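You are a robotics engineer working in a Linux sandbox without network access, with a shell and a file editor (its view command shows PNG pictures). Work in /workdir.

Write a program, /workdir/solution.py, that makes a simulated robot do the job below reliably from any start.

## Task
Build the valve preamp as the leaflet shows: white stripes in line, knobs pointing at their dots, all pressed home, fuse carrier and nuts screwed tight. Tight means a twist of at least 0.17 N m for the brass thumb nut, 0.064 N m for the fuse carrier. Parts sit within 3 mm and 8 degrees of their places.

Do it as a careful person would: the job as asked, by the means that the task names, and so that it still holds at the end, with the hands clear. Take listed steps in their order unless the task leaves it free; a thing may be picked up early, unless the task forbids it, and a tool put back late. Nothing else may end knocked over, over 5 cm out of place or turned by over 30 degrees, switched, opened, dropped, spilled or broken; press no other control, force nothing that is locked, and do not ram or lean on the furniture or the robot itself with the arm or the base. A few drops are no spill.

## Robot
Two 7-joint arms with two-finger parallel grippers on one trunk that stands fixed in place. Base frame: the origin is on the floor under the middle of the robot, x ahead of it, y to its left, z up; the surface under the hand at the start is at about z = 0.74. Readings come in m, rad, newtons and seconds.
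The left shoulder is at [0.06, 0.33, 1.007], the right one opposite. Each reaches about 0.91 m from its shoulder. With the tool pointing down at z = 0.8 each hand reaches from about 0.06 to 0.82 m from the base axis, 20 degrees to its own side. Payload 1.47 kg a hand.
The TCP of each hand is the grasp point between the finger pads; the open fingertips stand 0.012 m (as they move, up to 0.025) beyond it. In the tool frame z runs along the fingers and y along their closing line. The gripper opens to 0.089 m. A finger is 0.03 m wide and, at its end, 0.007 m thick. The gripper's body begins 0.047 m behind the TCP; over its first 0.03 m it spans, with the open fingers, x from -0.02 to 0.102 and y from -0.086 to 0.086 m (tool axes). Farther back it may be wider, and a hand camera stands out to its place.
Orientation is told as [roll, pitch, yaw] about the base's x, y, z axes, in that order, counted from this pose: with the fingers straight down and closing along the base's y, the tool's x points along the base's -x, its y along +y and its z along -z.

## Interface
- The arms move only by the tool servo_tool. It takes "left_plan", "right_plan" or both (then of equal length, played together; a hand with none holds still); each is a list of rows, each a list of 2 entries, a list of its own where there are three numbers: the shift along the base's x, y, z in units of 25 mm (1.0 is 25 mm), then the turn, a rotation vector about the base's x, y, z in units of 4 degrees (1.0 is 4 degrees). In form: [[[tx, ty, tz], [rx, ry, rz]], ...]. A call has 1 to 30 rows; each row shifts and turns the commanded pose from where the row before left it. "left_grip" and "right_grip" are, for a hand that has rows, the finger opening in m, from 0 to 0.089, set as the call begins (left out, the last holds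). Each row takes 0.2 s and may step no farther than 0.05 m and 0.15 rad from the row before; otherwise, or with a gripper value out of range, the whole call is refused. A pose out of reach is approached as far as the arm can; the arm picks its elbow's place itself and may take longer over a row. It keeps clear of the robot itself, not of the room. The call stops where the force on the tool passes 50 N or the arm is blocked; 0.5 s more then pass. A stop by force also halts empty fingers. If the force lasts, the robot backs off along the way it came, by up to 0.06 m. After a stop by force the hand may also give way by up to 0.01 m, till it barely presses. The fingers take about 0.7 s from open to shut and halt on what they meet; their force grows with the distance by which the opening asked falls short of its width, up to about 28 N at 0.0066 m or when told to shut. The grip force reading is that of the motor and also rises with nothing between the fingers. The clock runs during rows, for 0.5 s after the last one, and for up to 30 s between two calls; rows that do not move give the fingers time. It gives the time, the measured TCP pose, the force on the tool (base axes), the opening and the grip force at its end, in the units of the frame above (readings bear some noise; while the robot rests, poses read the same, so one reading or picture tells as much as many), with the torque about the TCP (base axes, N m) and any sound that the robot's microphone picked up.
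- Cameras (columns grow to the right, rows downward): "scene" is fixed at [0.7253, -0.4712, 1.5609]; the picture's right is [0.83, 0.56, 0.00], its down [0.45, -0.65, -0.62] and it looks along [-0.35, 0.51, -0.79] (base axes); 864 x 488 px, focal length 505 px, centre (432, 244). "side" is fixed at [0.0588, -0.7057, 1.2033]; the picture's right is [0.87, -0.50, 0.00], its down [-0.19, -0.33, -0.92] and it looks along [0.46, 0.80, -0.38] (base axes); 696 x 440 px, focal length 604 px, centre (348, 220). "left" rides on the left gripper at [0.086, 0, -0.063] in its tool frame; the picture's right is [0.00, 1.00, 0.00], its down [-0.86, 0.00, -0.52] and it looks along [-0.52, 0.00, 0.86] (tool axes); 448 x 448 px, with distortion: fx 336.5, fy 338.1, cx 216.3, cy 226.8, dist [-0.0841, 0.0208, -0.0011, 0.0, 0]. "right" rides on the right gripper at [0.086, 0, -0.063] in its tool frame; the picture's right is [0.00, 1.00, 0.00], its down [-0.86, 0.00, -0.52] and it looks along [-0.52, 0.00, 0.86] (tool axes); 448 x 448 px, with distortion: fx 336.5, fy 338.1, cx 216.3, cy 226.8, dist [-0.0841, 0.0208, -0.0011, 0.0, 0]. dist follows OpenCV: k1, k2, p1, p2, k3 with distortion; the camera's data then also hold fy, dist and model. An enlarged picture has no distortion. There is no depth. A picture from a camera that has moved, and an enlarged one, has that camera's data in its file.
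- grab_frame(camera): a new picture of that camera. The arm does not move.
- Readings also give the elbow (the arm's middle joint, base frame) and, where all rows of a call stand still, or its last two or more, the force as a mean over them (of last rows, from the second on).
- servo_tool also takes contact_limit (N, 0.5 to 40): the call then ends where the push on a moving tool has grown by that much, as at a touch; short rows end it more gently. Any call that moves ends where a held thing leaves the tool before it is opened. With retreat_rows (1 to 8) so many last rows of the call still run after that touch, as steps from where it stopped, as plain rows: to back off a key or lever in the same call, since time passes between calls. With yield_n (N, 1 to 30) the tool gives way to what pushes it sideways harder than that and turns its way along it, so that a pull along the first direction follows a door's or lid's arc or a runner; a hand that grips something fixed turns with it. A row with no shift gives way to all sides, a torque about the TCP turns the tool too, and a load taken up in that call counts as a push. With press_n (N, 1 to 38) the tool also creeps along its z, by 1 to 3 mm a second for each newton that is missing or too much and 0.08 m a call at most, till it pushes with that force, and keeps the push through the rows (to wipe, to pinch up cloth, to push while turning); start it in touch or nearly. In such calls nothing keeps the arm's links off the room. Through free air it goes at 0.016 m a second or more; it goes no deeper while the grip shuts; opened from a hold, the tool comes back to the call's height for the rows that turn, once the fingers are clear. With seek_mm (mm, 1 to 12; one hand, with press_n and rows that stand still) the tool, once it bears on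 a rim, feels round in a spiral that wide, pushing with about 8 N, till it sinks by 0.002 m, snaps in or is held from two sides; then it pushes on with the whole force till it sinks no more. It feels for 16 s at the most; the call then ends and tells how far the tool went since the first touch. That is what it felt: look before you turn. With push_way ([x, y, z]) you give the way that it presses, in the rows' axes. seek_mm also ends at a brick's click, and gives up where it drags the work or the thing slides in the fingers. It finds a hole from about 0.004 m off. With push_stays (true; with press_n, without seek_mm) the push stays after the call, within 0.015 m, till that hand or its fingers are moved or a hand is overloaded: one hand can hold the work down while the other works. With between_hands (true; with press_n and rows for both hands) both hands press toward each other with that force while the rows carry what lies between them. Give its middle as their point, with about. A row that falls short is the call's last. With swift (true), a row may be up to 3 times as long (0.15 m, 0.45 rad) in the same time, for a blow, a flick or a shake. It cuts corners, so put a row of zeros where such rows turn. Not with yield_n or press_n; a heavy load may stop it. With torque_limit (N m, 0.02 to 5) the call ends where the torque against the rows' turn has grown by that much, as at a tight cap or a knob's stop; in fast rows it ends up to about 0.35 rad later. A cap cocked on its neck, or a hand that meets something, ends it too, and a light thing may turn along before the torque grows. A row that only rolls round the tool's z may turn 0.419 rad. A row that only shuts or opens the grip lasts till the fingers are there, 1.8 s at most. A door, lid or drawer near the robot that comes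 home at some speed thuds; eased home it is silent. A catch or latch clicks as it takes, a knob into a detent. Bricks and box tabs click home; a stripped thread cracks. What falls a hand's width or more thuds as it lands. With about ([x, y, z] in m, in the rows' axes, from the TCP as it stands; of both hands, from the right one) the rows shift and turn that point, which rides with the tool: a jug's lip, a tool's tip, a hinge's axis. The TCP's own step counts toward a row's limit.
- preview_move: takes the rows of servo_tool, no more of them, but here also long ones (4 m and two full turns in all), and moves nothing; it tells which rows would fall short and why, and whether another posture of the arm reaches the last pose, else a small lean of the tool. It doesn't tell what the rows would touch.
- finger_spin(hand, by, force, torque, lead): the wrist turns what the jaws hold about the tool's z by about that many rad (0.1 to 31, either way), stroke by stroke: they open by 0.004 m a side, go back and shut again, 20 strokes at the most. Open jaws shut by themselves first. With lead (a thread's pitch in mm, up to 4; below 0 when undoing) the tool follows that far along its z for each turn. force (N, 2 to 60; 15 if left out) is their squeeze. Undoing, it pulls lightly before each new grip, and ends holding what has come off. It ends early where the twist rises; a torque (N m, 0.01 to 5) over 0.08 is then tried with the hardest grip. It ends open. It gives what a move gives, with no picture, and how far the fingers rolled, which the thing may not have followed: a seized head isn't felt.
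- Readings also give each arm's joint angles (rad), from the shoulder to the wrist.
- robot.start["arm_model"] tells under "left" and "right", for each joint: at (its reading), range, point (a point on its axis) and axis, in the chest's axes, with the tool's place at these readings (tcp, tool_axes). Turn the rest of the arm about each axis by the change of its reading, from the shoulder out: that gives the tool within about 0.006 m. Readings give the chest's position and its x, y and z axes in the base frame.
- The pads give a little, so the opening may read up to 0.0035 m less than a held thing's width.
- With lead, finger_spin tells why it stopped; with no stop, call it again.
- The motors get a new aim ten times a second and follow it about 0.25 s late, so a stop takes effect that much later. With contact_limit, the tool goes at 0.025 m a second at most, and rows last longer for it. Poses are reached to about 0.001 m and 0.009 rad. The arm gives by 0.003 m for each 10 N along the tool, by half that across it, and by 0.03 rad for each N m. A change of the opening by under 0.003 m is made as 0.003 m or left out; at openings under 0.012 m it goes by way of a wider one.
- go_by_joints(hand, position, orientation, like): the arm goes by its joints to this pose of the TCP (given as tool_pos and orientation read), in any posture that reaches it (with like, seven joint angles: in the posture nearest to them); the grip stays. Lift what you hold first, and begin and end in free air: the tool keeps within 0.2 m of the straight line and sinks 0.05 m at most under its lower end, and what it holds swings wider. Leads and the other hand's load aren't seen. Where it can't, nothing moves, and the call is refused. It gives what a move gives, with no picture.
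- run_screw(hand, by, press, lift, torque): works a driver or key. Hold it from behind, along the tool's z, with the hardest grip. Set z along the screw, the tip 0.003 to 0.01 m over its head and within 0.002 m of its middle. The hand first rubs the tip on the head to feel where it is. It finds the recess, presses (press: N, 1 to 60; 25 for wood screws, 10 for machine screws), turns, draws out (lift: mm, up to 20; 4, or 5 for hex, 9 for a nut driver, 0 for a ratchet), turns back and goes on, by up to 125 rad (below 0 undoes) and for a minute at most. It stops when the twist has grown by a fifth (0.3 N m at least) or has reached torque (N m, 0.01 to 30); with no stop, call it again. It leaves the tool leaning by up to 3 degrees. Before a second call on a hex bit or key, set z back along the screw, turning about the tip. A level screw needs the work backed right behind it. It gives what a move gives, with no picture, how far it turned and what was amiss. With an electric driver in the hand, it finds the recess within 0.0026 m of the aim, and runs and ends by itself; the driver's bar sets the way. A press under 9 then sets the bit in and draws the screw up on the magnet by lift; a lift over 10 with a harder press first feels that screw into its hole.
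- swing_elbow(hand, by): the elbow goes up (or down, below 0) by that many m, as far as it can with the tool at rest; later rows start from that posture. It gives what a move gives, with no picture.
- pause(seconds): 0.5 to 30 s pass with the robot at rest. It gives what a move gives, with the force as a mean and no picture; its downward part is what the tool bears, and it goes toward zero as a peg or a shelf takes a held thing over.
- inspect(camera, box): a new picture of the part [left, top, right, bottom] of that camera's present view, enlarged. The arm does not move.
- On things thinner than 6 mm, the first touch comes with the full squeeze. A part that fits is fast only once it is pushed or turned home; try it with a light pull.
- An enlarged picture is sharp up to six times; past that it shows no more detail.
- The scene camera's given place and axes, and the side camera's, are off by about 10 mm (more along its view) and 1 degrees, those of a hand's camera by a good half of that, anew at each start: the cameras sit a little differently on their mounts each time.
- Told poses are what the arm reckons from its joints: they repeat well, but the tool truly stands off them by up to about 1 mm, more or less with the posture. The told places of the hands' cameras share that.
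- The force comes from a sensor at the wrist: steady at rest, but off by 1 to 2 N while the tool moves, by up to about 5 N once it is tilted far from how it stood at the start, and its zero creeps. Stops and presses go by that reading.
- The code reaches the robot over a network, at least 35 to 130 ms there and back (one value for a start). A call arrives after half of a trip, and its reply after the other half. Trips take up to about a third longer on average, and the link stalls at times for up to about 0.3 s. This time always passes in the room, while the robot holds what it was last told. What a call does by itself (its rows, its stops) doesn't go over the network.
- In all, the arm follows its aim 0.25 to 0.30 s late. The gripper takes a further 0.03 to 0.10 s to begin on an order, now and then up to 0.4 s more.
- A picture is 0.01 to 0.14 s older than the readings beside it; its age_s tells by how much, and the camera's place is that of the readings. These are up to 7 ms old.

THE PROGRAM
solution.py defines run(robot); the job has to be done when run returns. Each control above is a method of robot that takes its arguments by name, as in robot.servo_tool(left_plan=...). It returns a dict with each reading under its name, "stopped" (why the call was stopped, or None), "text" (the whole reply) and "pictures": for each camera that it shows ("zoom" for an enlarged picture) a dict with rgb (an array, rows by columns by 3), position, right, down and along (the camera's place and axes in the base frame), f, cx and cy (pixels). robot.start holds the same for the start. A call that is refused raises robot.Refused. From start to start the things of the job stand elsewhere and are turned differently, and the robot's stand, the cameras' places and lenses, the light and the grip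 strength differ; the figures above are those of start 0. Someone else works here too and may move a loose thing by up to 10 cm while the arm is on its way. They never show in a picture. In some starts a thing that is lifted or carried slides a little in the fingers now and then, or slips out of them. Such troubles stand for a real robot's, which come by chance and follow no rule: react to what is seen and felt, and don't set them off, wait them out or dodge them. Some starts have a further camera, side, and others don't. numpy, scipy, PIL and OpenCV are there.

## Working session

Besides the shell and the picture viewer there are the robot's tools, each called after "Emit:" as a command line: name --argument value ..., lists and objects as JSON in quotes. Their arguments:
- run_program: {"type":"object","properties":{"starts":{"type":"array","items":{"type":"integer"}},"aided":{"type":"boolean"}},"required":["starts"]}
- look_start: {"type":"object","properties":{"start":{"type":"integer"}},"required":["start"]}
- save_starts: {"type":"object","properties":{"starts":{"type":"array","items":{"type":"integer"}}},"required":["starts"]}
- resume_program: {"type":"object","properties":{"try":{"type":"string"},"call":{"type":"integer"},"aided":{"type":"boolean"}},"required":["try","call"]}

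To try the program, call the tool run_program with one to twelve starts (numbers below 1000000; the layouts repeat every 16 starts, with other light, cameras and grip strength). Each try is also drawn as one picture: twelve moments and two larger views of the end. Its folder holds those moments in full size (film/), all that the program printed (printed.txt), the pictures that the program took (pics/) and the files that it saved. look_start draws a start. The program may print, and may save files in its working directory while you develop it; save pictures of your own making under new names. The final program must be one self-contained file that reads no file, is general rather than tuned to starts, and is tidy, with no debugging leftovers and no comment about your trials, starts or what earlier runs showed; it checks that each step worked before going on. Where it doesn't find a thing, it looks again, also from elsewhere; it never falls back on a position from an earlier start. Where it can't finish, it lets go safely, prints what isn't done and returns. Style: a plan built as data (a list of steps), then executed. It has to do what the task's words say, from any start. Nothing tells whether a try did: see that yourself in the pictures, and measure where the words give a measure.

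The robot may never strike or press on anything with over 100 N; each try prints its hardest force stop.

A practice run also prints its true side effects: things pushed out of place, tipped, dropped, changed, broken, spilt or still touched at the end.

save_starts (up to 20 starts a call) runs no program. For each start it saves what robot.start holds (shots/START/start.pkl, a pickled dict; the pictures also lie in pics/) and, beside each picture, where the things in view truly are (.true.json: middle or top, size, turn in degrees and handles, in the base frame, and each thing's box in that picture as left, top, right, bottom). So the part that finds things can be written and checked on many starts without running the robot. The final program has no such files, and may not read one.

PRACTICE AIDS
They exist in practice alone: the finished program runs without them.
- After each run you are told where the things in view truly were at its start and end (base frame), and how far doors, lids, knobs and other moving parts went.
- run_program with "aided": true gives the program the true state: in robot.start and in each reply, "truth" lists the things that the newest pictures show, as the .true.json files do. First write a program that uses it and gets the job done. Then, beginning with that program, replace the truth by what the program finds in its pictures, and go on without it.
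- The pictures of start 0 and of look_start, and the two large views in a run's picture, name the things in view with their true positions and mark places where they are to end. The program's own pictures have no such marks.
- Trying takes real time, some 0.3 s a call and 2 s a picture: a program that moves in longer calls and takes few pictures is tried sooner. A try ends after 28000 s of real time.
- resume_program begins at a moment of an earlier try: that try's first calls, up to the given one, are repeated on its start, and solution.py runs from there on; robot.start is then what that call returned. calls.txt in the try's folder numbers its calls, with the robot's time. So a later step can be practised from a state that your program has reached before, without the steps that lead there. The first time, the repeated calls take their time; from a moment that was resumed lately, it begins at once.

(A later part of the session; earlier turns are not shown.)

```bash
cd /workdir; python3 -c "
import numpy, scipy, cv2, PIL
print(numpy.__version__, scipy.__version__, cv2.__version__, PIL.__version__)
"
cat > mont.py <<'E'
import sys, cv2, numpy as np
def mont(ims, cols, out=None, scale=1.0):
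    ims=[cv2.imread(i) if isinstance(i,str) else i for i in ims]
    ims=[cv2.cvtColor(i,cv2.COLOR_GRAY2BGR) if i.ndim==2 else i for i in ims]
    if scale!=1: ims=[cv2.resize(i,None,fx=scale,fy=scale,interpolation=cv2.INTER_AREA if scale<1 else cv2.INTER_CUBIC) for i in ims]
    h=max(i.shape[0] for i in ims); w=max(i.shape[1] for i in ims)
    rows=(len(ims)+cols-1)//cols
    M=np.zeros((rows*h,cols*w,3),np.uint8)
    for k,i in enumerate(ims):
        r,c=divmod(k,cols); M[r*h:r*h+i.shape[0],c*w:c*w+i.shape[1]]=i
    if out: cv2.imwrite(out,M)
    return M
if __name__=='__main__':
    mont(sys.argv[4:],int(sys.argv[2]),sys.argv[1],float(sys.argv[3]))
E
mkdir -p v
python3 mont.py v/a.png 2 1 shots/{0,1,2,3,4,5}/pics/000_scene.png
python3 mont.py v/b.png 2 1 shots/{6,7,8,9,10,11}/pics/000_scene.png
python3 mont.py v/c.png 2 1 shots/{12,13,14,15}/pics/000_scene.png
python3 - <<'E'
import json,pickle
for s in range(16):
    d=pickle.load(open(f'shots/{s}/start.pkl','rb'))
    print('==',s,d['left_tool_pos'],d['right_tool_pos'],d['left_orientation'],d['right_orientation'],d['chest position'],d['pictures']['scene']['position'], d['pictures']['scene']['f'], list(d['pictures']))
    t=json.load(open(f'shots/{s}/pics/000_scene.true.json'))
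    for x in t['things']: print('   ',x['name'],x['centre'],x['yaw'],x['tilt'],x['size'],x['foot_top_z'])
E
```

```text
2.3.5 1.16.1 4.12.0 12.3.0
== 0 [0.5706, 0.3406, 1.023] [0.3524, -0.1705, 1.1148] [-0.002, -0.002, 0.002] [0.0, 0.0, 0.0] [0.0002, -0.0001, 1.007] [ 0.7253 -0.4712  1.5609] 505.1 ['scene', 'right', 'left', 'side']
    preamp chassis [0.475, 0.115, 0.834] 82.0 0 [0.304, 0.194, 0.165] [0.752, 0.917]
    black valve guard [0.478, -0.236, 0.766] 3.0 0 [0.272, 0.04, 0.008] [0.762, 0.77]
    small valve [0.408, 0.341, 0.791] -87.0 0 [0.031, 0.031, 0.073] [0.755, 0.828]
    small valve [0.548, 0.348, 0.791] -87.0 0 [0.031, 0.031, 0.073] [0.755, 0.828]
    large valve [0.478, 0.345, 0.799] -87.0 0 [0.033, 0.033, 0.089] [0.755, 0.844]
    red input transformer [0.478, 0.45, 0.769] -111.0 90 [0.034, 0.034, 0.059] [0.75, 0.789]
    blue capacitor [0.431, -0.098, 0.793] -87.0 0 [0.03, 0.03, 0.054] [0.765, 0.82]
    screening can [0.635, 0.403, 0.771] 138.0 90 [0.038, 0.038, 0.083] [0.748, 0.794]
    brass thumb nut [0.331, 0.383, 0.76] -72.0 0 [0.025, 0.025, 0.016] [0.752, 0.768]
    blue capacitor [0.501, -0.095, 0.793] -87.0 0 [0.03, 0.03, 0.054] [0.765, 0.82]
    screening can [0.617, 0.481, 0.771] -155.0 90 [0.038, 0.038, 0.083] [0.746, 0.796]
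    brass thumb nut [0.357, 0.467, 0.76] 148.0 0 [0.025, 0.025, 0.016] [0.752, 0.768]
    fuse carrier [0.31, -0.106, 0.762] -163.0 90 [0.019, 0.019, 0.038] [0.751, 0.772]
    red pointer knob [0.449, -0.175, 0.761] -158.0 0 [0.025, 0.025, 0.019] [0.752, 0.771]
    blue pointer knob [0.54, -0.144, 0.761] -175.0 0 [0.025, 0.025, 0.019] [0.752, 0.771]
    yellow pointer knob [0.349, -0.145, 0.761] -120.0 0 [0.025, 0.025, 0.019] [0.752, 0.771]
== 1 [0.4156, 0.2035, 1.0261] [0.3633, -0.1447, 1.0792] [-0.002, 0.0, 0.002] [-0.002, 0.0, 0.003] [0.0, 0.0001, 1.007] [0.1831 0.7938 1.5054] 549.8 ['scene', 'right', 'left', 'side']
    preamp chassis [0.516, 0.112, 0.834] -93.0 0 [0.304, 0.194, 0.165] [0.752, 0.917]
    black valve guard [0.499, -0.248, 0.766] -3.0 0 [0.272, 0.04, 0.008] [0.762, 0.77]
    small valve [0.491, 0.385, 0.769] 79.0 97 [0.031, 0.031, 0.073] [0.749, 0.788]
    small valve [0.626, 0.327, 0.791] -93.0 0 [0.031, 0.031, 0.073] [0.755, 0.828]
    large valve [0.556, 0.33, 0.799] -93.0 0 [0.033, 0.033, 0.089] [0.755, 0.844]
    red input transformer [0.353, 0.15, 0.769] 51.0 89 [0.034, 0.034, 0.059] [0.747, 0.79]
    blue capacitor [0.466, -0.106, 0.793] -93.0 0 [0.03, 0.03, 0.054] [0.765, 0.82]
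    screening can [0.709, 0.375, 0.771] 156.0 90 [0.038, 0.038, 0.083] [0.745, 0.797]
    brass thumb nut [0.437, 0.439, 0.76] -26.0 0 [0.025, 0.025, 0.016] [0.752, 0.768]
    blue capacitor [0.536, -0.109, 0.793] -93.0 0 [0.03, 0.03, 0.054] [0.765, 0.82]
    screening can [0.402, 0.492, 0.77] -102.0 90 [0.038, 0.038, 0.083] [0.747, 0.794]
    brass thumb nut [0.539, 0.472, 0.76] -22.0 0 [0.025, 0.025, 0.016] [0.752, 0.768]
    fuse carrier [0.394, -0.029, 0.762] 24.0 90 [0.019, 0.019, 0.038] [0.749, 0.774]
    red pointer knob [0.479, -0.18, 0.761] -54.0 0 [0.025, 0.025, 0.019] [0.752, 0.771]
    blue pointer knob [0.569, -0.195, 0.761] 88.0 0 [0.025, 0.025, 0.019] [0.752, 0.771]
    yellow pointer knob [0.343, -0.122, 0.761] 0.0 0 [0.025, 0.025, 0.019] [0.752, 0.771]
== 2 [0.3707, 0.1257, 1.0971] [0.4319, -0.1664, 1.0504] [0.0, -0.002, -0.002] [0.0, -0.002, 0.0] [0.0002, -0.0001, 1.0069] [-0.0172  0.7675  1.4183] 627.9 ['scene', 'right', 'left', 'side']
    preamp chassis [0.572, 0.124, 0.834] -83.0 0 [0.304, 0.194, 0.165] [0.752, 0.917]
    black valve guard [0.587, -0.26, 0.766] 2.0 0 [0.272, 0.04, 0.008] [0.762, 0.77]
    small valve [0.523, 0.318, 0.791] -88.0 0 [0.031, 0.031, 0.073] [0.755, 0.828]
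    small valve [0.663, 0.324, 0.791] -88.0 0 [0.031, 0.031, 0.073] [0.755, 0.828]
    large valve [0.593, 0.321, 0.799] -88.0 0 [0.033, 0.033, 0.089] [0.755, 0.844]
    red input transformer [0.427, 0.106, 0.769] 75.0 90 [0.034, 0.034, 0.059] [0.747, 0.791]
    blue capacitor [0.541, -0.122, 0.793] -88.0 0 [0.03, 0.03, 0.054] [0.765, 0.82]
    screening can [0.411, 0.44, 0.771] 171.0 90 [0.038, 0.038, 0.083] [0.746, 0.796]
    brass thumb nut [0.468, 0.459, 0.76] 67.0 0 [0.025, 0.025, 0.016] [0.752, 0.768]
    blue capacitor [0.611, -0.119, 0.793] -88.0 0 [0.03, 0.03, 0.054] [0.765, 0.82]
    screening can [0.698, 0.383, 0.771] -151.0 90 [0.038, 0.038, 0.083] [0.748, 0.794]
    brass thumb nut [0.515, 0.388, 0.76] -88.0 0 [0.025, 0.025, 0.016] [0.752, 0.768]
    fuse carrier [0.409, -0.119, 0.754] 152.0 107 [0.019, 0.019, 0.038] [0.737, 0.772]
    red pointer knob [0.514, -0.195, 0.761] 38.0 0 [0.025, 0.025, 0.019] [0.752, 0.771]
    blue pointer knob [0.646, -0.167, 0.761] -21.0 0 [0.025, 0.025, 0.019] [0.752, 0.771]
    yellow pointer knob [0.435, -0.216, 0.761] -30.0 0 [0.025, 0.025, 0.019] [0.752, 0.771]
== 3 [0.426, 0.1804, 1.0636] [0.418, -0.1981, 1.0677] [0.0, 0.0, 0.0] [0.0, -0.002, 0.0] [0.0, 0.0002, 1.007] [0.7376 0.6334 1.6566] 510.6 ['scene', 'right', 'left', 'side']
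    preamp chassis [0.643, 0.047, 0.834] -87.0 0 [0.304, 0.194, 0.165] [0.752, 0.917]
    black valve guard [0.659, -0.312, 0.766] 3.0 0 [0.272, 0.04, 0.008] [0.762, 0.77]
    small valve [0.571, 0.223, 0.767] 103.0 93 [0.031, 0.031, 0.073] [0.746, 0.788]
    small valve [0.733, 0.272, 0.791] -87.0 0 [0.031, 0.031, 0.073] [0.755, 0.828]
    large valve [0.663, 0.268, 0.799] -87.0 0 [0.033, 0.033, 0.089] [0.755, 0.844]
    red input transformer [0.505, 0.196, 0.769] 54.0 90 [0.034, 0.034, 0.059] [0.745, 0.793]
    blue capacitor [0.613, -0.174, 0.793] -87.0 0 [0.03, 0.03, 0.054] [0.765, 0.82]
    screening can [0.623, 0.403, 0.771] -35.0 90 [0.038, 0.038, 0.083] [0.745, 0.797]
    brass thumb nut [0.47, 0.295, 0.76] -65.0 0 [0.025, 0.025, 0.016] [0.752, 0.768]
    blue capacitor [0.683, -0.171, 0.793] -87.0 0 [0.03, 0.03, 0.054] [0.765, 0.82]
    screening can [0.529, 0.356, 0.771] -149.0 90 [0.038, 0.038, 0.083] [0.746, 0.796]
    brass thumb nut [0.611, 0.338, 0.76] -4.0 0 [0.025, 0.025, 0.016] [0.752, 0.768]
    fuse carrier [0.537, -0.14, 0.761] 70.0 90 [0.019, 0.019, 0.038] [0.75, 0.773]
    red pointer knob [0.588, -0.223, 0.761] 176.0 0 [0.025, 0.025, 0.019] [0.752, 0.771]
    blue pointer knob [0.73, -0.191, 0.761] 45.0 0 [0.025, 0.025, 0.019] [0.752, 0.771]
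    yellow pointer knob [0.513, -0.223, 0.761] -45.0 0 [0.025, 0.025, 0.019] [0.752, 0.771]
== 4 [0.4588, 0.0621, 0.992] [0.4583, -0.416, 1.069] [0.0, 0.0, 0.002] [0.002, 0.0, -0.002] [-0.0, -0.0001, 1.0071] [ 0.9815 -0.4897  1.5047] 531.9 ['scene', 'right', 'left', 'side']
    preamp chassis [0.513, 0.005, 0.834] 91.0 0 [0.304, 0.194, 0.165] [0.752, 0.917]
    black valve guard [0.506, -0.392, 0.766] 0.0 0 [0.272, 0.04, 0.008] [0.762, 0.77]
    small valve [0.47, 0.188, 0.791] -90.0 0 [0.031, 0.031, 0.073] [0.755, 0.828]
    small valve [0.61, 0.187, 0.791] -90.0 0 [0.031, 0.031, 0.073] [0.755, 0.828]
    large valve [0.54, 0.188, 0.799] -90.0 0 [0.033, 0.033, 0.089] [0.755, 0.844]
    red input transformer [0.37, 0.011, 0.769] -135.0 90 [0.034, 0.034, 0.059] [0.746, 0.792]
    blue capacitor [0.467, -0.252, 0.793] -90.0 0 [0.03, 0.03, 0.054] [0.765, 0.82]
    screening can [0.658, 0.283, 0.771] -150.0 90 [0.038, 0.038, 0.083] [0.748, 0.794]
    brass thumb nut [0.367, 0.287, 0.76] 30.0 0 [0.025, 0.025, 0.016] [0.752, 0.768]
    blue capacitor [0.537, -0.252, 0.793] -90.0 0 [0.03, 0.03, 0.054] [0.765, 0.82]
    screening can [0.404, 0.341, 0.771] -93.0 90 [0.038, 0.038, 0.083] [0.744, 0.797]
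    brass thumb nut [0.5, 0.322, 0.76] 35.0 0 [0.025, 0.025, 0.016] [0.752, 0.768]
    fuse carrier [0.417, -0.176, 0.761] 55.0 90 [0.019, 0.019, 0.038] [0.75, 0.773]
    red pointer knob [0.496, -0.345, 0.761] -2.0 0 [0.025, 0.025, 0.019] [0.752, 0.771]
    blue pointer knob [0.555, -0.322, 0.761] 132.0 0 [0.025, 0.025, 0.019] [0.752, 0.771]
    yellow pointer knob [0.35, -0.335, 0.761] 131.0 0 [0.025, 0.025, 0.019] [0.752, 0.771]
== 5 [0.3907, -0.027, 1.0741] [0.4204, -0.4263, 1.0301] [0.0, 0.0, 0.0] [0.001, -0.002, -0.002] [0.0001, -0.0001, 1.0071] [ 0.7295 -0.7789  1.5251] 506.4 ['scene', 'right', 'left', 'side']
    preamp chassis [0.547, -0.125, 0.834] -89.0 0 [0.304, 0.194, 0.165] [0.752, 0.917]
    black valve guard [0.556, -0.485, 0.766] 1.0 0 [0.272, 0.04, 0.008] [0.762, 0.77]
    small valve [0.517, 0.05, 0.786] -138.0 25 [0.031, 0.031, 0.073] [0.744, 0.828]
    small valve [0.641, 0.098, 0.791] -89.0 0 [0.031, 0.031, 0.073] [0.755, 0.828]
    large valve [0.571, 0.096, 0.799] -89.0 0 [0.033, 0.033, 0.089] [0.755, 0.844]
    red input transformer [0.416, -0.041, 0.769] 13.0 90 [0.034, 0.034, 0.059] [0.749, 0.789]
    blue capacitor [0.513, -0.346, 0.793] -89.0 0 [0.03, 0.03, 0.054] [0.765, 0.82]
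    screening can [0.743, 0.18, 0.771] 49.0 90 [0.038, 0.038, 0.083] [0.745, 0.796]
    brass thumb nut [0.427, 0.192, 0.76] -26.0 0 [0.025, 0.025, 0.016] [0.752, 0.768]
    blue capacitor [0.583, -0.344, 0.793] -89.0 0 [0.03, 0.03, 0.054] [0.765, 0.82]
    screening can [0.626, 0.239, 0.771] -149.0 90 [0.038, 0.038, 0.083] [0.748, 0.794]
    brass thumb nut [0.522, 0.133, 0.76] -174.0 0 [0.025, 0.025, 0.016] [0.752, 0.768]
    fuse carrier [0.407, -0.296, 0.761] -88.0 90 [0.019, 0.019, 0.038] [0.75, 0.773]
    red pointer knob [0.514, -0.416, 0.761] -77.0 0 [0.025, 0.025, 0.019] [0.752, 0.771]
    blue pointer knob [0.636, -0.348, 0.761] 71.0 0 [0.025, 0.025, 0.019] [0.752, 0.771]
    yellow pointer knob [0.469, -0.436, 0.761] -124.0 0 [0.025, 0.025, 0.019] [0.752, 0.771]
== 6 [0.4359, 0.1567, 1.0416] [0.4253, -0.1827, 1.0769] [0.0, -0.002, 0.0] [0.0, 0.0, 0.0] [0.0001, -0.0, 1.007] [0.7397 0.7121 1.5635] 557.3 ['scene', 'right', 'left', 'side']
    preamp chassis [0.441, 0.048, 0.834] 86.0 0 [0.304, 0.194, 0.165] [0.752, 0.917]
    black valve guard [0.508, -0.285, 0.766] 4.0 0 [0.272, 0.04, 0.008] [0.762, 0.77]
    small valve [0.432, 0.291, 0.791] -86.0 0 [0.031, 0.031, 0.073] [0.755, 0.828]
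    small valve [0.571, 0.3, 0.791] -86.0 0 [0.031, 0.031, 0.073] [0.755, 0.828]
    large valve [0.501, 0.296, 0.799] -86.0 0 [0.033, 0.033, 0.089] [0.755, 0.844]
    red input transformer [0.338, 0.242, 0.769] -92.0 90 [0.034, 0.034, 0.059] [0.752, 0.786]
    blue capacitor [0.459, -0.148, 0.793] -86.0 0 [0.03, 0.03, 0.054] [0.765, 0.82]
    screening can [0.302, 0.415, 0.771] 129.0 90 [0.038, 0.038, 0.083] [0.752, 0.79]
    brass thumb nut [0.381, 0.373, 0.76] 8.0 0 [0.025, 0.025, 0.016] [0.752, 0.768]
    blue capacitor [0.529, -0.143, 0.793] -86.0 0 [0.03, 0.03, 0.054] [0.765, 0.82]
    screening can [0.482, 0.45, 0.771] 58.0 90 [0.038, 0.038, 0.083] [0.752, 0.79]
    brass thumb nut [0.423, 0.393, 0.76] 75.0 0 [0.025, 0.025, 0.016] [0.752, 0.768]
    fuse carrier [0.389, -0.152, 0.774] -86.0 0 [0.019, 0.019, 0.038] [0.755, 0.793]
    red pointer knob [0.505, -0.214, 0.761] -4.0 0 [0.025, 0.025, 0.019] [0.752, 0.771]
    blue pointer knob [0.582, -0.217, 0.761] -41.0 0 [0.025, 0.025, 0.019] [0.752, 0.771]
    yellow pointer knob [0.427, -0.216, 0.761] -69.0 0 [0.025, 0.025, 0.019] [0.752, 0.771]
== 7 [0.4292, 0.173, 1.0549] [0.3735, -0.1177, 1.1006] [0.0, 0.0, 0.002] [0.002, 0.0, 0.002] [0.0, 0.0001, 1.007] [0.1698 0.7402 1.5174] 536.4 ['scene', 'right', 'left', 'side']
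    preamp chassis [0.544, 0.119, 0.834] -90.0 0 [0.304, 0.194, 0.165] [0.752, 0.917]
    black valve guard [0.547, -0.241, 0.766] 0.0 0 [0.272, 0.04, 0.008] [0.762, 0.77]
    small valve [0.502, 0.339, 0.791] -90.0 0 [0.031, 0.031, 0.073] [0.755, 0.828]
    small valve [0.635, 0.296, 0.786] -167.0 25 [0.031, 0.031, 0.073] [0.745, 0.827]
    large valve [0.572, 0.34, 0.799] -90.0 0 [0.033, 0.033, 0.089] [0.755, 0.844]
    red input transformer [0.402, 0.488, 0.769] 140.0 90 [0.034, 0.034, 0.059] [0.747, 0.791]
    blue capacitor [0.506, -0.101, 0.793] -90.0 0 [0.03, 0.03, 0.054] [0.765, 0.82]
    screening can [0.597, 0.468, 0.77] -98.0 90 [0.038, 0.038, 0.083] [0.749, 0.792]
    brass thumb nut [0.455, 0.377, 0.76] 43.0 0 [0.025, 0.025, 0.016] [0.752, 0.768]
    blue capacitor [0.576, -0.1, 0.793] -90.0 0 [0.03, 0.03, 0.054] [0.765, 0.82]
    screening can [0.558, 0.414, 0.771] 123.0 90 [0.038, 0.038, 0.083] [0.749, 0.792]
    brass thumb nut [0.497, 0.409, 0.76] -90.0 0 [0.025, 0.025, 0.016] [0.752, 0.768]
    fuse carrier [0.436, -0.102, 0.774] -90.0 0 [0.019, 0.019, 0.038] [0.755, 0.793]
    red pointer knob [0.498, -0.311, 0.752] -171.0 86 [0.025, 0.025, 0.019] [0.735, 0.769]
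    blue pointer knob [0.547, -0.149, 0.761] 141.0 0 [0.025, 0.025, 0.019] [0.752, 0.771]
    yellow pointer knob [0.377, -0.181, 0.761] 174.0 0 [0.025, 0.025, 0.019] [0.752, 0.771]
== 8 [0.3856, 0.0652, 1.0552] [0.3467, -0.3067, 1.1151] [0.0, 0.0, 0.0] [0.0, 0.0, 0.0] [-0.0001, -0.0001, 1.0068] [0.6017 1.0178 1.666 ] 670.4 ['scene', 'right', 'left', 'side']
    preamp chassis [0.518, -0.039, 0.834] -93.0 0 [0.304, 0.194, 0.165] [0.752, 0.917]
    black valve guard [0.497, -0.398, 0.766] -3.0 0 [0.272, 0.04, 0.008] [0.762, 0.77]
    small valve [0.492, 0.137, 0.767] -85.0 93 [0.031, 0.031, 0.073] [0.746, 0.788]
    small valve [0.626, 0.218, 0.767] -83.0 93 [0.031, 0.031, 0.073] [0.746, 0.788]
    large valve [0.561, 0.179, 0.799] -93.0 0 [0.033, 0.033, 0.089] [0.755, 0.844]
    red input transformer [0.478, 0.254, 0.769] -92.0 90 [0.034, 0.034, 0.059] [0.745, 0.793]
    blue capacitor [0.465, -0.256, 0.793] -93.0 0 [0.03, 0.03, 0.054] [0.765, 0.82]
    screening can [0.703, 0.215, 0.771] -179.0 90 [0.038, 0.038, 0.083] [0.748, 0.794]
    brass thumb nut [0.381, 0.291, 0.76] 39.0 0 [0.025, 0.025, 0.016] [0.752, 0.768]
    blue capacitor [0.535, -0.26, 0.793] -93.0 0 [0.03, 0.03, 0.054] [0.765, 0.82]
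    screening can [0.469, 0.339, 0.77] -151.0 91 [0.038, 0.038, 0.083] [0.747, 0.794]
    brass thumb nut [0.541, 0.235, 0.76] 107.0 0 [0.025, 0.025, 0.016] [0.752, 0.768]
    fuse carrier [0.371, -0.215, 0.761] -81.0 90 [0.019, 0.019, 0.038] [0.75, 0.773]
    red pointer knob [0.479, -0.321, 0.761] -86.0 0 [0.025, 0.025, 0.019] [0.752, 0.771]
    blue pointer knob [0.549, -0.32, 0.761] 76.0 0 [0.025, 0.025, 0.019] [0.752, 0.771]
    yellow pointer knob [0.414, -0.32, 0.761] -47.0 0 [0.025, 0.025, 0.019] [0.752, 0.771]
== 9 [0.4582, 0.0643, 1.0359] [0.3783, -0.2654, 1.0755] [0.0, 0.0, 0.0] [-0.002, 0.0, 0.002] [0.0001, 0.0, 1.0071] [0.1647 1.0147 1.5691] 670.4 ['scene', 'right', 'left', 'side']
    preamp chassis [0.561, -0.012, 0.834] -91.0 0 [0.304, 0.194, 0.165] [0.752, 0.917]
    black valve guard [0.552, -0.372, 0.766] -1.0 0 [0.272, 0.04, 0.008] [0.762, 0.77]
    small valve [0.51, 0.164, 0.767] 103.0 93 [0.031, 0.031, 0.073] [0.746, 0.788]
    small valve [0.696, 0.244, 0.767] 101.0 93 [0.031, 0.031, 0.073] [0.746, 0.788]
    large valve [0.596, 0.207, 0.799] -91.0 0 [0.033, 0.033, 0.089] [0.755, 0.844]
    red input transformer [0.77, 0.279, 0.769] -78.0 90 [0.034, 0.034, 0.059] [0.747, 0.791]
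    blue capacitor [0.515, -0.231, 0.793] -91.0 0 [0.03, 0.03, 0.054] [0.765, 0.82]
    screening can [0.428, 0.072, 0.771] -37.0 90 [0.038, 0.038, 0.083] [0.748, 0.794]
    brass thumb nut [0.458, 0.281, 0.76] -91.0 0 [0.025, 0.025, 0.016] [0.752, 0.768]
    blue capacitor [0.585, -0.232, 0.793] -91.0 0 [0.03, 0.03, 0.054] [0.765, 0.82]
    screening can [0.575, 0.269, 0.771] -108.0 90 [0.038, 0.038, 0.083] [0.748, 0.794]
    brass thumb nut [0.515, 0.333, 0.76] -150.0 0 [0.025, 0.025, 0.016] [0.752, 0.768]
    fuse carrier [0.391, -0.124, 0.762] 152.0 90 [0.019, 0.019, 0.038] [0.751, 0.772]
    red pointer knob [0.536, -0.282, 0.761] 19.0 0 [0.025, 0.025, 0.019] [0.752, 0.771]
    blue pointer knob [0.583, -0.302, 0.761] -109.0 0 [0.025, 0.025, 0.019] [0.752, 0.771]
    yellow pointer knob [0.455, -0.298, 0.761] 51.0 0 [0.025, 0.025, 0.019] [0.752, 0.771]
== 10 [0.4587, 0.06, 1.0117] [0.4354, -0.4705, 1.0334] [0.0, -0.002, 0.002] [-0.001, 0.002, 0.0] [-0.0, 0.0002, 1.007] [ 0.8303 -0.5032  1.6145] 504.1 ['scene', 'right', 'left', 'side']
    preamp chassis [0.434, -0.06, 0.834] -84.0 0 [0.304, 0.194, 0.165] [0.752, 0.917]
    black valve guard [0.471, -0.418, 0.766] 6.0 0 [0.272, 0.04, 0.008] [0.762, 0.77]
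    small valve [0.344, 0.228, 0.767] 179.0 93 [0.031, 0.031, 0.073] [0.746, 0.788]
    small valve [0.49, 0.22, 0.768] 112.0 96 [0.031, 0.031, 0.073] [0.749, 0.788]
    large valve [0.442, 0.162, 0.799] -84.0 0 [0.033, 0.033, 0.089] [0.755, 0.844]
    red input transformer [0.265, 0.031, 0.769] 3.0 90 [0.034, 0.034, 0.059] [0.749, 0.789]
    blue capacitor [0.417, -0.283, 0.793] -84.0 0 [0.03, 0.03, 0.054] [0.765, 0.82]
    screening can [0.525, 0.314, 0.771] -107.0 90 [0.038, 0.038, 0.083] [0.748, 0.794]
    brass thumb nut [0.321, 0.276, 0.76] -150.0 0 [0.025, 0.025, 0.016] [0.752, 0.768]
    blue capacitor [0.486, -0.276, 0.793] -84.0 0 [0.03, 0.03, 0.054] [0.765, 0.82]
    screening can [0.559, 0.248, 0.771] -130.0 90 [0.038, 0.038, 0.083] [0.748, 0.794]
    brass thumb nut [0.365, 0.293, 0.76] 98.0 0 [0.025, 0.025, 0.016] [0.752, 0.768]
    fuse carrier [0.266, -0.264, 0.759] -167.0 180 [0.019, 0.019, 0.038] [0.74, 0.778]
    red pointer knob [0.406, -0.362, 0.761] -127.0 0 [0.025, 0.025, 0.019] [0.752, 0.771]
    blue pointer knob [0.477, -0.35, 0.761] 160.0 0 [0.025, 0.025, 0.019] [0.752, 0.771]
    yellow pointer knob [0.326, -0.354, 0.761] 55.0 0 [0.025, 0.025, 0.019] [0.752, 0.771]
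== 11 [0.3808, 0.09, 1.1198] [0.4232, -0.2794, 1.0284] [0.002, 0.002, 0.002] [0.0, 0.0, 0.002] [-0.0, -0.0, 1.0071] [1.0695 0.1102 1.6925] 661.7 ['scene', 'right', 'left', 'side']
    preamp chassis [0.618, -0.042, 0.834] -86.0 0 [0.304, 0.194, 0.165] [0.752, 0.917]
    black valve guard [0.645, -0.401, 0.766] 4.0 0 [0.272, 0.04, 0.008] [0.762, 0.77]
    small valve [0.562, 0.175, 0.791] -86.0 0 [0.031, 0.031, 0.073] [0.755, 0.828]
    small valve [0.69, 0.14, 0.767] -104.0 93 [0.031, 0.031, 0.073] [0.746, 0.788]
    large valve [0.632, 0.18, 0.799] -86.0 0 [0.033, 0.033, 0.089] [0.755, 0.844]
    red input transformer [0.461, 0.039, 0.769] -22.0 90 [0.034, 0.034, 0.059] [0.749, 0.789]
    blue capacitor [0.595, -0.264, 0.793] -86.0 0 [0.03, 0.03, 0.054] [0.765, 0.82]
    screening can [0.478, 0.221, 0.771] -98.0 90 [0.038, 0.038, 0.083] [0.75, 0.792]
    brass thumb nut [0.465, 0.269, 0.76] 158.0 0 [0.025, 0.025, 0.016] [0.752, 0.768]
    blue capacitor [0.664, -0.259, 0.793] -86.0 0 [0.03, 0.03, 0.054] [0.765, 0.82]
    screening can [0.555, 0.33, 0.771] -89.0 90 [0.038, 0.038, 0.083] [0.748, 0.794]
    brass thumb nut [0.552, 0.244, 0.76] -86.0 0 [0.025, 0.025, 0.016] [0.752, 0.768]
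    fuse carrier [0.546, -0.227, 0.762] -90.0 90 [0.019, 0.019, 0.038] [0.75, 0.774]
    red pointer knob [0.6, -0.334, 0.761] -74.0 0 [0.025, 0.025, 0.019] [0.752, 0.771]
    blue pointer knob [0.67, -0.329, 0.761] -104.0 0 [0.025, 0.025, 0.019] [0.752, 0.771]
    yellow pointer knob [0.519, -0.345, 0.761] 49.0 0 [0.025, 0.025, 0.019] [0.752, 0.771]
== 12 [0.3902, 0.0337, 1.0853] [0.4121, -0.339, 1.03] [0.0, 0.0, 0.0] [0.002, 0.0, 0.0] [-0.0, -0.0001, 1.0069] [-0.0395 -0.6772  1.415 ] 640.0 ['scene', 'right', 'left', 'side']
    preamp chassis [0.445, -0.024, 0.834] -90.0 0 [0.304, 0.194, 0.165] [0.752, 0.917]
    black valve guard [0.448, -0.384, 0.766] 0.0 0 [0.272, 0.04, 0.008] [0.762, 0.77]
    small valve [0.404, 0.195, 0.791] -90.0 0 [0.031, 0.031, 0.073] [0.755, 0.828]
    small valve [0.554, 0.253, 0.767] -22.0 93 [0.031, 0.031, 0.073] [0.746, 0.788]
    large valve [0.474, 0.196, 0.799] -90.0 0 [0.033, 0.033, 0.089] [0.755, 0.844]
    red input transformer [0.368, 0.263, 0.769] 39.0 90 [0.034, 0.034, 0.059] [0.745, 0.793]
    blue capacitor [0.407, -0.245, 0.793] -90.0 0 [0.03, 0.03, 0.054] [0.765, 0.82]
    screening can [0.507, 0.347, 0.771] -124.0 90 [0.038, 0.038, 0.083] [0.748, 0.794]
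    brass thumb nut [0.371, 0.321, 0.76] -151.0 0 [0.025, 0.025, 0.016] [0.752, 0.768]
    blue capacitor [0.477, -0.244, 0.793] -90.0 0 [0.03, 0.03, 0.054] [0.765, 0.82]
    screening can [0.642, 0.268, 0.771] -37.0 90 [0.038, 0.038, 0.083] [0.75, 0.792]
    brass thumb nut [0.448, 0.277, 0.76] -111.0 0 [0.025, 0.025, 0.016] [0.752, 0.768]
    fuse carrier [0.326, -0.15, 0.761] -74.0 90 [0.019, 0.019, 0.038] [0.75, 0.773]
    red pointer knob [0.427, -0.299, 0.761] 78.0 0 [0.025, 0.025, 0.019] [0.752, 0.771]
    blue pointer knob [0.477, -0.328, 0.761] -50.0 0 [0.025, 0.025, 0.019] [0.752, 0.771]
    yellow pointer knob [0.349, -0.3, 0.761] -169.0 0 [0.025, 0.025, 0.019] [0.752, 0.771]
== 13 [0.4393, 0.1446, 1.0554] [0.3617, -0.1507, 1.0898] [0.0, 0.002, 0.0] [0.0, -0.002, 0.0] [0.0001, -0.0, 1.0071] [0.182  0.7342 1.4207] 573.0 ['scene', 'right', 'left', 'side']
    preamp chassis [0.522, 0.069, 0.834] -91.0 0 [0.304, 0.194, 0.165] [0.752, 0.917]
    black valve guard [0.514, -0.291, 0.766] -1.0 0 [0.272, 0.04, 0.008] [0.762, 0.77]
    small valve [0.487, 0.29, 0.791] -91.0 0 [0.031, 0.031, 0.073] [0.755, 0.828]
    small valve [0.627, 0.287, 0.791] -91.0 0 [0.031, 0.031, 0.073] [0.755, 0.828]
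    large valve [0.557, 0.288, 0.799] -91.0 0 [0.033, 0.033, 0.089] [0.755, 0.844]
    red input transformer [0.372, 0.109, 0.769] -171.0 90 [0.034, 0.034, 0.059] [0.75, 0.788]
    blue capacitor [0.477, -0.15, 0.793] -91.0 0 [0.03, 0.03, 0.054] [0.765, 0.82]
    screening can [0.692, 0.362, 0.771] 132.0 90 [0.038, 0.038, 0.083] [0.748, 0.794]
    brass thumb nut [0.383, 0.385, 0.76] -127.0 0 [0.025, 0.025, 0.016] [0.752, 0.768]
    blue capacitor [0.547, -0.152, 0.793] -91.0 0 [0.03, 0.03, 0.054] [0.765, 0.82]
    screening can [0.601, 0.337, 0.771] -93.0 90 [0.038, 0.038, 0.083] [0.745, 0.797]
    brass thumb nut [0.523, 0.336, 0.76] -42.0 0 [0.025, 0.025, 0.016] [0.752, 0.768]
    fuse carrier [0.433, -0.193, 0.761] -118.0 90 [0.019, 0.019, 0.038] [0.75, 0.773]
    red pointer knob [0.476, -0.22, 0.761] -79.0 0 [0.025, 0.025, 0.019] [0.752, 0.771]
    blue pointer knob [0.587, -0.231, 0.761] -154.0 0 [0.025, 0.025, 0.019] [0.752, 0.771]
    yellow pointer knob [0.364, -0.232, 0.761] -171.0 0 [0.025, 0.025, 0.019] [0.752, 0.771]
== 14 [0.371, 0.1253, 1.1003] [0.4149, -0.2046, 1.0711] [0.0, 0.0, 0.0] [0.0, 0.0, 0.0] [0.0001, 0.0001, 1.007] [0.7987 0.6379 1.6457] 480.7 ['scene', 'right', 'left', 'side']
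    preamp chassis [0.593, 0.065, 0.834] -85.0 0 [0.304, 0.194, 0.165] [0.752, 0.917]
    black valve guard [0.621, -0.294, 0.766] 5.0 0 [0.272, 0.04, 0.008] [0.762, 0.77]
    small valve [0.481, 0.225, 0.767] -89.0 92 [0.031, 0.031, 0.073] [0.743, 0.79]
    small valve [0.679, 0.245, 0.767] -74.0 93 [0.031, 0.031, 0.073] [0.746, 0.788]
    large valve [0.605, 0.287, 0.799] -85.0 0 [0.033, 0.033, 0.089] [0.755, 0.844]
    red input transformer [0.455, 0.415, 0.769] 170.0 90 [0.034, 0.034, 0.059] [0.75, 0.788]
    blue capacitor [0.57, -0.157, 0.793] -85.0 0 [0.03, 0.03, 0.054] [0.765, 0.82]
    screening can [0.756, 0.391, 0.771] -84.0 90 [0.038, 0.038, 0.083] [0.748, 0.794]
    brass thumb nut [0.433, 0.351, 0.76] -117.0 0 [0.025, 0.025, 0.016] [0.752, 0.768]
    blue capacitor [0.64, -0.152, 0.793] -85.0 0 [0.03, 0.03, 0.054] [0.765, 0.82]
    screening can [0.702, 0.446, 0.771] -74.0 90 [0.038, 0.038, 0.083] [0.746, 0.796]
    brass thumb nut [0.542, 0.337, 0.76] -68.0 0 [0.025, 0.025, 0.016] [0.752, 0.768]
    fuse carrier [0.441, -0.153, 0.762] -128.0 90 [0.019, 0.019, 0.038] [0.752, 0.771]
    red pointer knob [0.58, -0.21, 0.761] 143.0 0 [0.025, 0.025, 0.019] [0.752, 0.771]
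    blue pointer knob [0.685, -0.224, 0.761] -65.0 0 [0.025, 0.025, 0.019] [0.752, 0.771]
    yellow pointer knob [0.447, -0.223, 0.761] 119.0 0 [0.025, 0.025, 0.019] [0.752, 0.771]
== 15 [0.3862, 0.0646, 1.0742] [0.3723, -0.2746, 1.1033] [0.0, 0.0, 0.002] [0.002, 0.0, 0.002] [-0.0001, 0.0, 1.0069] [0.835  0.2799 1.6779] 473.4 ['scene', 'right', 'left', 'side']
    preamp chassis [0.524, -0.075, 0.834] -89.0 0 [0.304, 0.194, 0.165] [0.752, 0.917]
    black valve guard [0.527, -0.435, 0.766] 1.0 0 [0.272, 0.04, 0.008] [0.762, 0.77]
    small valve [0.429, 0.199, 0.767] -58.0 93 [0.031, 0.031, 0.073] [0.746, 0.788]
    small valve [0.622, 0.146, 0.791] -89.0 0 [0.031, 0.031, 0.073] [0.755, 0.828]
    large valve [0.552, 0.146, 0.799] -89.0 0 [0.033, 0.033, 0.089] [0.755, 0.844]
    red input transformer [0.497, 0.19, 0.769] 83.0 90 [0.034, 0.034, 0.059] [0.749, 0.789]
    blue capacitor [0.486, -0.295, 0.793] -89.0 0 [0.03, 0.03, 0.054] [0.765, 0.82]
    screening can [0.683, 0.274, 0.771] 84.0 90 [0.038, 0.038, 0.083] [0.744, 0.797]
    brass thumb nut [0.361, 0.229, 0.76] 177.0 0 [0.025, 0.025, 0.016] [0.752, 0.768]
    blue capacitor [0.556, -0.294, 0.793] -89.0 0 [0.03, 0.03, 0.054] [0.765, 0.82]
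    screening can [0.726, 0.175, 0.771] -138.0 90 [0.038, 0.038, 0.083] [0.751, 0.79]
    brass thumb nut [0.491, 0.269, 0.76] -179.0 0 [0.025, 0.025, 0.016] [0.752, 0.768]
    fuse carrier [0.375, -0.224, 0.761] 89.0 90 [0.019, 0.019, 0.038] [0.75, 0.773]
    red pointer knob [0.455, -0.353, 0.761] -167.0 0 [0.025, 0.025, 0.019] [0.752, 0.771]
    blue pointer knob [0.556, -0.364, 0.761] -107.0 0 [0.025, 0.025, 0.019] [0.752, 0.771]
    yellow pointer knob [0.346, -0.343, 0.752] -88.0 90 [0.025, 0.025, 0.019] [0.738, 0.767]
```

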